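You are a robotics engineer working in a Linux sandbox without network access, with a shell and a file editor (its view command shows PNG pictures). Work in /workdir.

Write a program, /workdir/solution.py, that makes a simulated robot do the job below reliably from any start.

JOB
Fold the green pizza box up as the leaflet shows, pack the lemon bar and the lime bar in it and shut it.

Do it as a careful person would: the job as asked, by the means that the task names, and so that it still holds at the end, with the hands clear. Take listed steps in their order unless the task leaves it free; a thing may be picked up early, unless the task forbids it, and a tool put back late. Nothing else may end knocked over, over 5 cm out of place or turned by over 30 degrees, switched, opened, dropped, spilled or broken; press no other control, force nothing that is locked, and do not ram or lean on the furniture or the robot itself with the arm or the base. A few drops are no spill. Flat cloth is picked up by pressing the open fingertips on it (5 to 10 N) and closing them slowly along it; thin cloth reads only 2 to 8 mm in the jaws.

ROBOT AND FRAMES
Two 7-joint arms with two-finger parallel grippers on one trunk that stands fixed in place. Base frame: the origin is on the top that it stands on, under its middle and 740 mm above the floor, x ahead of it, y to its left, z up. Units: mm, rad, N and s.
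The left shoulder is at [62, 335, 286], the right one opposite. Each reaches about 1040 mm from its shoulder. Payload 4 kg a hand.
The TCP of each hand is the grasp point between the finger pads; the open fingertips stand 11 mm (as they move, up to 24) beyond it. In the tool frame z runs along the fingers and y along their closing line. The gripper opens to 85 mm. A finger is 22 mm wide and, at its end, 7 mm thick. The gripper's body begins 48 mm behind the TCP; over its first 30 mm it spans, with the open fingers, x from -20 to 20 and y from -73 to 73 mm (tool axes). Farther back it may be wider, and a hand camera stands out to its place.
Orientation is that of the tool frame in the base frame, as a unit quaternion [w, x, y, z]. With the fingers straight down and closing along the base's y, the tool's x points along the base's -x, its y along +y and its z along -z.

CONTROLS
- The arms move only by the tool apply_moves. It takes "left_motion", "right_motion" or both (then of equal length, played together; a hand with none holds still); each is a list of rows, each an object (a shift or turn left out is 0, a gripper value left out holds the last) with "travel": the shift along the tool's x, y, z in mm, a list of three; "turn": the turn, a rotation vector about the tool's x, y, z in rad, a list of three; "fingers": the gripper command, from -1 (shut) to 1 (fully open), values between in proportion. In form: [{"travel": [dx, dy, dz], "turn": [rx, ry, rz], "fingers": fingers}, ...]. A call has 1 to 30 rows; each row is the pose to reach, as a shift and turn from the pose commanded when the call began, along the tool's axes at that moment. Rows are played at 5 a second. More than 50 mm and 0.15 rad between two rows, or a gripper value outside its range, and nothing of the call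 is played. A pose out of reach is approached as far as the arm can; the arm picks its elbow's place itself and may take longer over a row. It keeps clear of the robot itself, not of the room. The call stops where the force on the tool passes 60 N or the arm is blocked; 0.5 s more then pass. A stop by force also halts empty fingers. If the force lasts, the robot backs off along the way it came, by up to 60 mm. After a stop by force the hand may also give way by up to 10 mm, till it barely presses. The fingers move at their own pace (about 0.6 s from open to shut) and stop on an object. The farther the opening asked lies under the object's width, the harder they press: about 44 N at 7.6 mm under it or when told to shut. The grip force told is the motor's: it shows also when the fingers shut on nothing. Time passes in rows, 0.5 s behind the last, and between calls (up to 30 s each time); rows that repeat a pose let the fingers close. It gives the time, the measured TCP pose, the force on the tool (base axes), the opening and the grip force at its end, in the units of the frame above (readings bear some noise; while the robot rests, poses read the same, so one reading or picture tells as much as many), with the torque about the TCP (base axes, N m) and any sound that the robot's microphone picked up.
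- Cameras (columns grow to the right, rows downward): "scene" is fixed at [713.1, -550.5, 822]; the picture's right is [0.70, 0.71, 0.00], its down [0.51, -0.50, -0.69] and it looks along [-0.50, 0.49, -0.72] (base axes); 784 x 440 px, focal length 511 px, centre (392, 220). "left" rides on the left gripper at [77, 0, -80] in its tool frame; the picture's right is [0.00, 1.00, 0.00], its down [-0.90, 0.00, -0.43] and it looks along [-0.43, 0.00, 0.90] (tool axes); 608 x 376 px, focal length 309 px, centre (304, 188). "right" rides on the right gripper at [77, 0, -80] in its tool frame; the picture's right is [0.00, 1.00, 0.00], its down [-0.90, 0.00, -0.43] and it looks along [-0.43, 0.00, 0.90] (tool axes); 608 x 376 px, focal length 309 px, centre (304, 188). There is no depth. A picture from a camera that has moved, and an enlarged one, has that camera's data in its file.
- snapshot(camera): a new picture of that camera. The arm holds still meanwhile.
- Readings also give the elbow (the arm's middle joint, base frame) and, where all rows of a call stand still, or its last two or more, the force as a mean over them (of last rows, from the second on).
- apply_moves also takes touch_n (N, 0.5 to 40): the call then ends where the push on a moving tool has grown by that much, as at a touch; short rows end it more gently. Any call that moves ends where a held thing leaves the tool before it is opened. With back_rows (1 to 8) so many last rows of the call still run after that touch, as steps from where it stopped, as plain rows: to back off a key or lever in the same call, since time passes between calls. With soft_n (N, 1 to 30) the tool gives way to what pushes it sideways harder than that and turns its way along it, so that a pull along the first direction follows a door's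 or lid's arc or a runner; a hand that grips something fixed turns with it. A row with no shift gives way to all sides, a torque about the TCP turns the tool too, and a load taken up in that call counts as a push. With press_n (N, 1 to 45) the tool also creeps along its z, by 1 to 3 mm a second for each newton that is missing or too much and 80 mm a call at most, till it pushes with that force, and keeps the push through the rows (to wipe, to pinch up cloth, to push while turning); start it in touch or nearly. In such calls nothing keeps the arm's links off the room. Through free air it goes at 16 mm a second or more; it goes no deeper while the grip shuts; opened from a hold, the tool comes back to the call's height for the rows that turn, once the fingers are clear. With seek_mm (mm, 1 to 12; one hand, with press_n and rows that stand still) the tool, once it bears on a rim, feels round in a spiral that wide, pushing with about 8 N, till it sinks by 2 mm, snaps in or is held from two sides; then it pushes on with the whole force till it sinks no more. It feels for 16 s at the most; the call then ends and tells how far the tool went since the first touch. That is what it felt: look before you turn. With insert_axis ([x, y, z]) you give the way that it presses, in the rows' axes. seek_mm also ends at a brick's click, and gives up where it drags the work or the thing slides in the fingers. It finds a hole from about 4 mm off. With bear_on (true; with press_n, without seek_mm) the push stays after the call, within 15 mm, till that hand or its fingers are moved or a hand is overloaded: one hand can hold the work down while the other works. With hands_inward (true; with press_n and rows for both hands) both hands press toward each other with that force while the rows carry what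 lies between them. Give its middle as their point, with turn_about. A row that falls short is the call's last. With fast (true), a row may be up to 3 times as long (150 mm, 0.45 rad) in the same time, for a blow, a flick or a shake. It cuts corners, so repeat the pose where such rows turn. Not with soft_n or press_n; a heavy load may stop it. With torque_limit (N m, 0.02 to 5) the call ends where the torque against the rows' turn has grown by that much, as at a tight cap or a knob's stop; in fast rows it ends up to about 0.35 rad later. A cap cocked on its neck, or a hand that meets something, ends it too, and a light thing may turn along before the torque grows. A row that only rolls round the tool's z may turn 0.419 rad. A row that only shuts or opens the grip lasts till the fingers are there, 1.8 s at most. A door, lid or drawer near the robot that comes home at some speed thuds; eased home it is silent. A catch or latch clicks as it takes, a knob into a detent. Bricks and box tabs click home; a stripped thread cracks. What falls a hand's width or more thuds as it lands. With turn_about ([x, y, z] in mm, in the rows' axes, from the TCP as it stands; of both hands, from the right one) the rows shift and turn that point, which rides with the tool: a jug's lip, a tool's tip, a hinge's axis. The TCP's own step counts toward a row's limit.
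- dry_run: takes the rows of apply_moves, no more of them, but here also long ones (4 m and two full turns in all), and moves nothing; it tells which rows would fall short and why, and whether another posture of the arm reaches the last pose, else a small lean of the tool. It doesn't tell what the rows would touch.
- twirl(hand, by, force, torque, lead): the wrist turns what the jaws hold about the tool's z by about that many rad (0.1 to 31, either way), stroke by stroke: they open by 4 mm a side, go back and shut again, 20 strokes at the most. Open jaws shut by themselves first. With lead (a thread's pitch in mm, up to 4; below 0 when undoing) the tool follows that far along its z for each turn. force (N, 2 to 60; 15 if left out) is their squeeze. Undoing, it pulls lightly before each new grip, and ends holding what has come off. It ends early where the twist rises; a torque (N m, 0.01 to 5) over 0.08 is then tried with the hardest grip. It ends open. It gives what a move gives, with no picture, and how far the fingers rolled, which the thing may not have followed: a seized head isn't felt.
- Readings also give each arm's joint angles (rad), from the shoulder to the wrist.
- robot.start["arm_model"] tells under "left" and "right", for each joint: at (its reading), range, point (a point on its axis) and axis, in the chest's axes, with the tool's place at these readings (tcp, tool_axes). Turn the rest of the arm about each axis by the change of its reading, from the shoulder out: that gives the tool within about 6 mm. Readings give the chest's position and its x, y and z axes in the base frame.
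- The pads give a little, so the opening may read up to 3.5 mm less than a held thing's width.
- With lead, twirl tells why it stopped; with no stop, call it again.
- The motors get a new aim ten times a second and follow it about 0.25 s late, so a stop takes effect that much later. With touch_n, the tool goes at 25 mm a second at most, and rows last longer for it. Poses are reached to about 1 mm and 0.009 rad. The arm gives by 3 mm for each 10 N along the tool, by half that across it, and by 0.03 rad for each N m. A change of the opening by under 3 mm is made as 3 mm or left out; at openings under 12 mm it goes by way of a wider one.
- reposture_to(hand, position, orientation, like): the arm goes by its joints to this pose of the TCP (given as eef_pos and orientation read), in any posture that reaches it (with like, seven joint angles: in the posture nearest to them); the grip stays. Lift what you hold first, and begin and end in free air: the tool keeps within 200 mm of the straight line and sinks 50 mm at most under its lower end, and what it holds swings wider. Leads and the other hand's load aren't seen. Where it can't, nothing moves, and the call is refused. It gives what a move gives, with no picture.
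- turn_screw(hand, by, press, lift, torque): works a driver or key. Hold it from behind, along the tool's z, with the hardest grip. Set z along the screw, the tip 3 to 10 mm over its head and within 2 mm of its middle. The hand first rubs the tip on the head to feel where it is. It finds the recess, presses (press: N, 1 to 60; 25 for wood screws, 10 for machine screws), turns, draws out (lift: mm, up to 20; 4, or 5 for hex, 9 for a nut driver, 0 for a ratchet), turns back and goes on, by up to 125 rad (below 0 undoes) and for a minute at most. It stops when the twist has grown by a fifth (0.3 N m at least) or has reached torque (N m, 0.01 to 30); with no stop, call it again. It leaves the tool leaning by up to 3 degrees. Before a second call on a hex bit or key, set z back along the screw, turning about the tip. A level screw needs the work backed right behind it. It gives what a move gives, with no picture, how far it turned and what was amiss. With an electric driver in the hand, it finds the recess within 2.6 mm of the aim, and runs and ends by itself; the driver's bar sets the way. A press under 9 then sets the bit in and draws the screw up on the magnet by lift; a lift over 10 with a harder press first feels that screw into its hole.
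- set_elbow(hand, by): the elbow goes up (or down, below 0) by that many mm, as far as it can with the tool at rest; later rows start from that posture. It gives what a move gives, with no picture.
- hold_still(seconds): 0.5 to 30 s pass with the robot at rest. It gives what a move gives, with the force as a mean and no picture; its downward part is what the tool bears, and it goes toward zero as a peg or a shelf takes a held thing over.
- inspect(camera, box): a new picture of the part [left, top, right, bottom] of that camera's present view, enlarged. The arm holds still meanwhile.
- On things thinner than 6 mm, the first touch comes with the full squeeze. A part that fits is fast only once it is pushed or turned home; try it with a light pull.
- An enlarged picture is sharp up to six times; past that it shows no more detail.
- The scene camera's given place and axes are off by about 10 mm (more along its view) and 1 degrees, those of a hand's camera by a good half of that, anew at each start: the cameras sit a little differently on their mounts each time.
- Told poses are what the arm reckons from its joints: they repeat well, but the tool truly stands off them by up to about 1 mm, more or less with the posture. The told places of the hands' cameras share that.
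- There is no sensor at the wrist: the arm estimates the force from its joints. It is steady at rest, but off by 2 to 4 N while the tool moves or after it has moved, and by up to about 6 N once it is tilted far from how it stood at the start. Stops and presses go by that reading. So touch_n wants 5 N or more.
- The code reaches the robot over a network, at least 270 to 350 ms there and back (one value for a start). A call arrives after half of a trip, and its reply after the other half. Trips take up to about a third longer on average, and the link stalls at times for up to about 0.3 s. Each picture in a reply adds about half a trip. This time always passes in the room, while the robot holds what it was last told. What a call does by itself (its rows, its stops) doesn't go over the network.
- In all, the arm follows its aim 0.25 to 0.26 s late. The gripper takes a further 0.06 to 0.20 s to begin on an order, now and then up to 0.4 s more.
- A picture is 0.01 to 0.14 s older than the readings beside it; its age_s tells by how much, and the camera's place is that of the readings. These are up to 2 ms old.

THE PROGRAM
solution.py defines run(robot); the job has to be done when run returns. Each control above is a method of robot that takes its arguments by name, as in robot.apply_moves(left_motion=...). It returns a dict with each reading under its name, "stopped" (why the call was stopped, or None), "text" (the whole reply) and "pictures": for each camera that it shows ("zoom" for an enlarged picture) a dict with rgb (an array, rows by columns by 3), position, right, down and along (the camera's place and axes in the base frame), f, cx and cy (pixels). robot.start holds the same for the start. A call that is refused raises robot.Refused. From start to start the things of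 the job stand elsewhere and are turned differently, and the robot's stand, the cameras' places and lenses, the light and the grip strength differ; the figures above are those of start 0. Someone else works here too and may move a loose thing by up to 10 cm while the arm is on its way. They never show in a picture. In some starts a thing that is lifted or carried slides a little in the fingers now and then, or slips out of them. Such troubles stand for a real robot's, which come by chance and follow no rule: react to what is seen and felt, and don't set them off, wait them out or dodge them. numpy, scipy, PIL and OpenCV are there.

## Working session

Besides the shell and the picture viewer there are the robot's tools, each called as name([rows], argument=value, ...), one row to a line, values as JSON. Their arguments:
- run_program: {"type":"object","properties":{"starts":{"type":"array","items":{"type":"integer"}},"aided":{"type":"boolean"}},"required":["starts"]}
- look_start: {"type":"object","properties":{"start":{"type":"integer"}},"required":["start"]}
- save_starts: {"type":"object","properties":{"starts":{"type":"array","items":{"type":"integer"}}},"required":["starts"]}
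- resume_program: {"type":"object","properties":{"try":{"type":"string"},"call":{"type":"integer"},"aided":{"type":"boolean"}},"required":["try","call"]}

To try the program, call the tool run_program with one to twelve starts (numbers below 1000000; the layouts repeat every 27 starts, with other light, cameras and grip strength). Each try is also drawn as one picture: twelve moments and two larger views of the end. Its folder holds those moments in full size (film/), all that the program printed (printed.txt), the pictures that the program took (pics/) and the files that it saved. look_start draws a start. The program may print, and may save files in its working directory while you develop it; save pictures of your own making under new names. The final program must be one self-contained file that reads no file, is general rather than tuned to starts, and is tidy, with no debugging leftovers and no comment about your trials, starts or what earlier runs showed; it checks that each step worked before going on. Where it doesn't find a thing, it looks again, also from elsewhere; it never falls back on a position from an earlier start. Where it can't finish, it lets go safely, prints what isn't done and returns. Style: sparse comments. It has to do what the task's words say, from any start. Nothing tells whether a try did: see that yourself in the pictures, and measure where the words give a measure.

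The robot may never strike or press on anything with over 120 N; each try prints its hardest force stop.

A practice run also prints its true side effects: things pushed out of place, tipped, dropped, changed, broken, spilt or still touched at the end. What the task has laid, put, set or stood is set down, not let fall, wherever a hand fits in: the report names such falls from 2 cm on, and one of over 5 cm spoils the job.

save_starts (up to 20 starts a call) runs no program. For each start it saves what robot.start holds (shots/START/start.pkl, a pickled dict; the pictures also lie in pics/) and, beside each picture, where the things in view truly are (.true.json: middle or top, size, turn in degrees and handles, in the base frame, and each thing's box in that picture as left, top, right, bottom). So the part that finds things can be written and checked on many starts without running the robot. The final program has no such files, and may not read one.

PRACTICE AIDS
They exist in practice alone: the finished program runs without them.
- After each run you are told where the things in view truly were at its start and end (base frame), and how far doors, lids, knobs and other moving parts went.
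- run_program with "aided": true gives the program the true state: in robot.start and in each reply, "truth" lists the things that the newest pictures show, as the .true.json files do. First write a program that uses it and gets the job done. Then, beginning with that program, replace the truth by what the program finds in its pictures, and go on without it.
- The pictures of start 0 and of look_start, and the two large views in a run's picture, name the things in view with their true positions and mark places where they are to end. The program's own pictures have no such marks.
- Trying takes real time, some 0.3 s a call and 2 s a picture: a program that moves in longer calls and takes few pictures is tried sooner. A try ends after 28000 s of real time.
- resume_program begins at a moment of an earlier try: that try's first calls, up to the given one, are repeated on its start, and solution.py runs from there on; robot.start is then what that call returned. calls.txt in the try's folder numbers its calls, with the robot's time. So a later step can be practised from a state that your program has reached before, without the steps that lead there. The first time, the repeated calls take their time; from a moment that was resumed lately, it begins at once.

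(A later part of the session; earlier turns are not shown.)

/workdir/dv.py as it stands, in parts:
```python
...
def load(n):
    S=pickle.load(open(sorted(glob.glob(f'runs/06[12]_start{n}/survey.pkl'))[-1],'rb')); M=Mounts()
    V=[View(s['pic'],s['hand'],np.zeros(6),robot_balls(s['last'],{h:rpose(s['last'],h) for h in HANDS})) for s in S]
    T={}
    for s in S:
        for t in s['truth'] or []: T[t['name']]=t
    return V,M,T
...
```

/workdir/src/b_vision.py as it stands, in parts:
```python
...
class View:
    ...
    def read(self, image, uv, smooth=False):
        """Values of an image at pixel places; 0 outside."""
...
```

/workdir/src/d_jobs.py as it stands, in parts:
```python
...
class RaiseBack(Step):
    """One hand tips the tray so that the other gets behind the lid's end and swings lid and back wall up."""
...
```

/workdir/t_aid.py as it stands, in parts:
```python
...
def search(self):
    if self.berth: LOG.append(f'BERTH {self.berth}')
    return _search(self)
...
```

View /workdir/v/a.png

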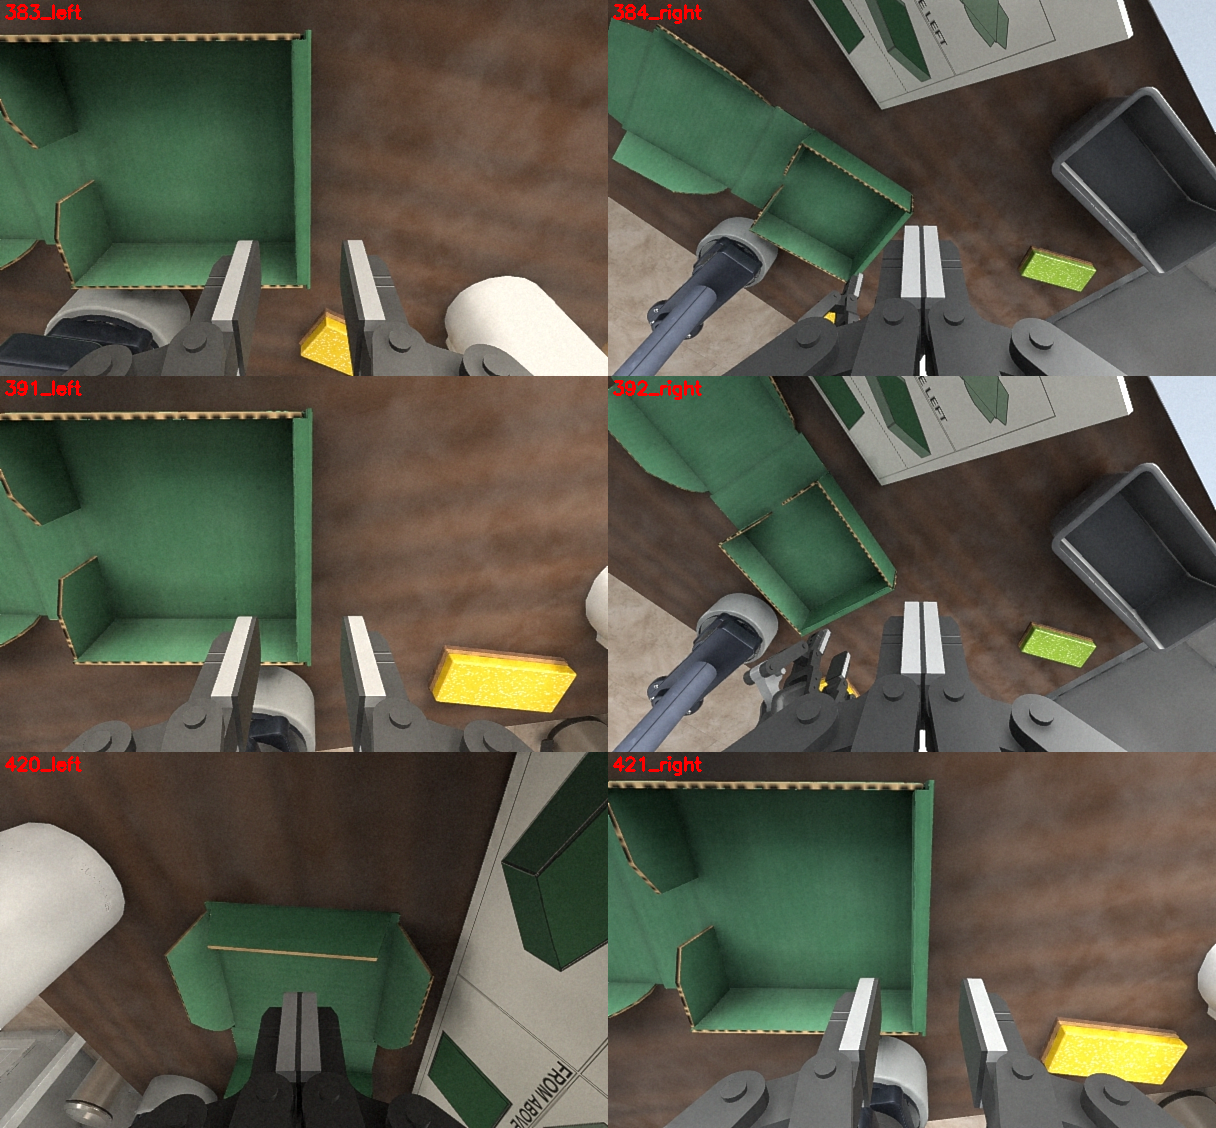

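```bash
cd /workdir && cat > t66.py <<'EOF'
import pickle, glob, re, numpy as np
rows=[]
for d in sorted(glob.glob('runs/10[0-9]_*')+glob.glob('runs/09[1-9]_*')):
    try: S=pickle.load(open(d+'/shots.pkl','rb')); L=open(d+'/log.txt').read()
    except Exception as e: continue
    m=re.search(r'DO (LEEWAY )?RaiseBack.*\n  #(\d+)',L)
    if not m: continue
    n=int(m.group(2))
    s=[x for x in S if x['call']<=n+3]
    if not s: continue
    a=s[-1]['truth']['angles']
    if not a: continue
    blk=L[m.start():]; blk=blk[:blk.find('SEE RaiseBack')]
    lid=max([int(v) for v in re.findall(r'lid=(\d+)',blk)] or [0])
    for sx in (-1,1):
        if ('side',sx) in a and ('ear',sx,1) in a: rows.append((a['side',sx],a['ear',sx,1],lid,d[5:],sx))
rows.sort(reverse=True)
print(len(rows))
for r in rows[:45]: print(r)
A=np.array([r[:2] for r in rows]); print(np.percentile(A,[0,5,25,50,75,95,100],axis=0))
print([r for r in rows if r[2]>12])
EOF
python3 t66.py; awk '/^class Ear/,/^class LiftFront/' src/d_jobs.py; sed -n '76,111p' src/d_jobs.py
```

```text
138
(91.5, 88.8, 10, '105_start1031', -1)
(91.4, 92.0, 10, '091_start110', 1)
(91.4, 91.7, 10, '103_start1109', 1)
(91.4, 91.5, 10, '094_start110', 1)
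(91.4, 91.4, 10, '105_start1109', 1)
(91.4, 91.0, 27, '096_start153', 1)
(91.4, 90.6, 10, '096_start166', 1)
(91.4, 90.4, 10, '096_start166', -1)
(91.4, 90.3, 48, '107_start1152', 1)
(91.4, 90.3, 10, '105_start1047', -1)
(91.4, 90.2, 10, '091_start123', 1)
(91.4, 89.9, 10, '103_start1069', -1)
(91.4, 89.7, 10, '091_start108', -1)
(91.4, 89.6, 10, '105_start1044', 1)
(91.4, 89.3, 11, '107_start1154', -1)
(91.4, 88.9, 11, '107_start1134', -1)
(91.4, 88.6, 11, '096_start144', 1)
(91.4, 88.6, 10, '105_start1048', -1)
(91.4, 88.5, 10, '105_start1046', -1)
(91.4, 88.5, 10, '094_start124', -1)
(91.4, 88.5, 10, '091_start100', 1)
(91.4, 88.0, 10, '094_start131', -1)
(91.4, 87.8, 11, '096_start141', -1)
(91.3, 93.2, 10, '094_start123', 1)
(91.3, 91.9, 10, '096_start164', 1)
(91.3, 90.8, 10, '105_start1026', -1)
(91.3, 90.6, 10, '103_start147', -1)
(91.3, 90.0, 10, '107_start1135', -1)
(91.3, 89.7, 11, '107_start1134', 1)
(91.3, 89.3, 11, '092_start108', -1)
(91.3, 88.9, 12, '105_start1050', -1)
(91.3, 88.7, 11, '107_start1154', 1)
(91.3, 88.6, 11, '103_start1088', -1)
(91.3, 88.5, 10, '107_start1140', -1)
(91.3, 88.4, 15, '107_start1142', -1)
(91.3, 88.4, 10, '096_start143', -1)
(91.3, 88.3, 10, '096_start146', 1)
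(91.3, 88.2, 10, '105_start1048', 1)
(91.3, 88.1, 15, '107_start1142', 1)
(91.3, 87.1, 10, '107_start1143', -1)
(91.2, 93.3, 11, '094_start125', 1)
(91.2, 91.1, 10, '094_start108', 1)
(91.2, 89.3, 10, '092_start132', 1)
(91.2, 88.5, 11, '096_start144', -1)
(91.2, 88.1, 10, '103_start1022', -1)
[[88.9   86.7  ]
 [89.8   87.885]
 [90.    88.525]
 [90.4   89.55 ]
 [91.3   90.5  ]
 [91.4   93.03 ]
 [91.5   95.5  ]]
[(91.4, 91.0, 27, '096_start153', 1), (91.4, 90.3, 48, '107_start1152', 1), (91.3, 88.4, 15, '107_start1142', -1), (91.3, 88.1, 15, '107_start1142', 1), (90.7, 90.0, 13, '091_start113', 1), (89.8, 92.0, 48, '107_start1152', -1), (89.8, 89.5, 27, '096_start153', -1), (88.9, 86.7, 13, '091_start113', -1)]
class Ear(Step):
    """Sweeps an ear inward with the closed fingers, then sets its side upright again."""

    def __init__(self, panel):
        self.name, self.panel, (_, self.sx, self.sy) = "turning an ear in", panel, panel
        self.shapes = [SIDES_UP, EARS_IN]
        self.result, self.watch = {panel: 90, ("side", self.sx): 89}, {panel: (-60, 125)}
        places = [(-42 * self.sx, 0, 0, 0), (0, -45 * self.sy, 0, 0), (0, 200 if self.sy < 0 else -125, 0.2, 0)]
        self.parts = [list(self.workers()), list(holders(places, EARS_IN, (12,)))]

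    def workers(self):
        mirror = np.array([self.sx, self.sy])
        for R, cost in stances((12,)):
            tip, root = (np.array([[x, y, z] for x in (-11, 11) for y in (-half, half)]) @ R[:2].T * mirror
                         for half, z in ((6.5, 0), (14, -34)))
            overhang = [(tip @ toward(a, 1)).min() - (root @ toward(a, 1)).min() for a in (15, 30, 45, 60)]

            def touch(point, normal, z, R=R, tip=tip, root=root):
                pads = np.r_[tip, tip + 0.85 * root.mean(0)]
                return tip_at(*mirror * (point + normal * (CARD / 2 - (pads @ normal).min())), z, R)

            def at(a, touch=touch):
                point = [81, 78] + toward(a + 90, np.interp(a, [-40, 0], [36, 46]))
                return touch(point, toward(a, 1), np.interp(a, [-10, 60], [15, 25]))

            def push(u, z, touch=touch):
                return touch([SIDE_X + u, 45], toward(0, 1), z)
            poses = [over(at(-62)), at(-62), at(45), at(156), push(18, 63)]
            yield Way(poses, (at, push), cost + np.mean(np.maximum(overhang, 0)) / 3)

    def perform(self, angles, attempt, hand, holder):
        (at, push), now = hand.at, angles.get(self.panel, 0)
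        holder.hold(32)
        start, bend = min(now - 27, 45), 155 + (7 if now > 70 else 0)
        hand.go(30, over(at(start)), at(start))
        hand.go(12, *[at(a) for a in np.linspace(start, bend, 14)])
        hand.arms.wait(3)
        hand.go(18, *[at(a) for a in (135, 115, 95, 75, 55)])
        hand.go(25, at(55).raised(45), push(18, 63), push(18, 33))
        hand.go(10, push(-1, 33), push(-1, 33), push(-1, 33), push(18, 33))

    def done(self, angles):
        return angles.get(self.panel, 0) >= 84


class LiftFront(Step):
    def workers(self, lines):
        for v, heading, lean in itertools.product(lines, (0, 180), (0, -10, 10, -19, 19)):
            def at(u, z, v=v, heading=heading, lean=lean):
                R = tool(heading, (np.clip((z - 10 - u) / 3, 0, 10) * (z > 10), lean))
                tip = R @ [-11 * cos(heading), 0, tip_reach(0)]
                return Pose([u, v, z + 6.5 * abs(sin(lean))] - tip, R).placed(self.hinge)
            edge = at(self.length + 5, 0)
            poses = [over(edge), edge, at(self.length - 18, 3), at(*self.arc(80)), at(*self.arc(self.bend))]
            yield Way(poses, at, abs(v) / 150 + abs(lean / 12) ** 3, v, [place([self.length - 22, v, 0], self.hinge)])

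    def arc(self, a):
        r = self.length - 9
        return r * cos(a) + 1.5 * sin(a), max(4, 1.5 + r * sin(a) - 1.5 * cos(a))

    def perform(self, angles, attempt, hand, holder):
        at, length, now = hand.at, self.length, angles.get(self.panel, 0)
        holder.hold(38)
        if now < 45:
            table = hand.feel_table(lambda z: at(length - 18, z)) - 0.4 * attempt
            hand.go(15, at(length - 18, 8), at(length + 5, 8), at(length + 5, table))
            depth = hand.push(lambda d: at(length - d, table), 15 + 1.5 * attempt)
            r = length - depth
            lift = [at(r * cos(a), r * sin(a) + table) for a in (10, 20, 30)]
            hand.go(12, *lift, at(length + 5, 22), at(length + 5, table))
            stroke, bend = [at(r, table), at(r - 1, 6), at(r - 4, 12), at(r - 9, 19)], self.bend
        else:
            hand.go(30, at(length + 5, 27))
            stroke, bend = [], self.bend + (6 if now > 0.8 * self.least else 0)
        hand.go(8, *stroke, *[at(*self.arc(a)) for a in np.linspace(42, bend, 11)])
        hand.arms.wait(5)
        hand.go(20, *[at(*self.arc(a)) for a in np.arange(bend - 25, 60, -25)], at(length - 5, 0.8 * length))

    def done(self, angles):
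        return angles.get(self.panel, 0) >= self.least
```

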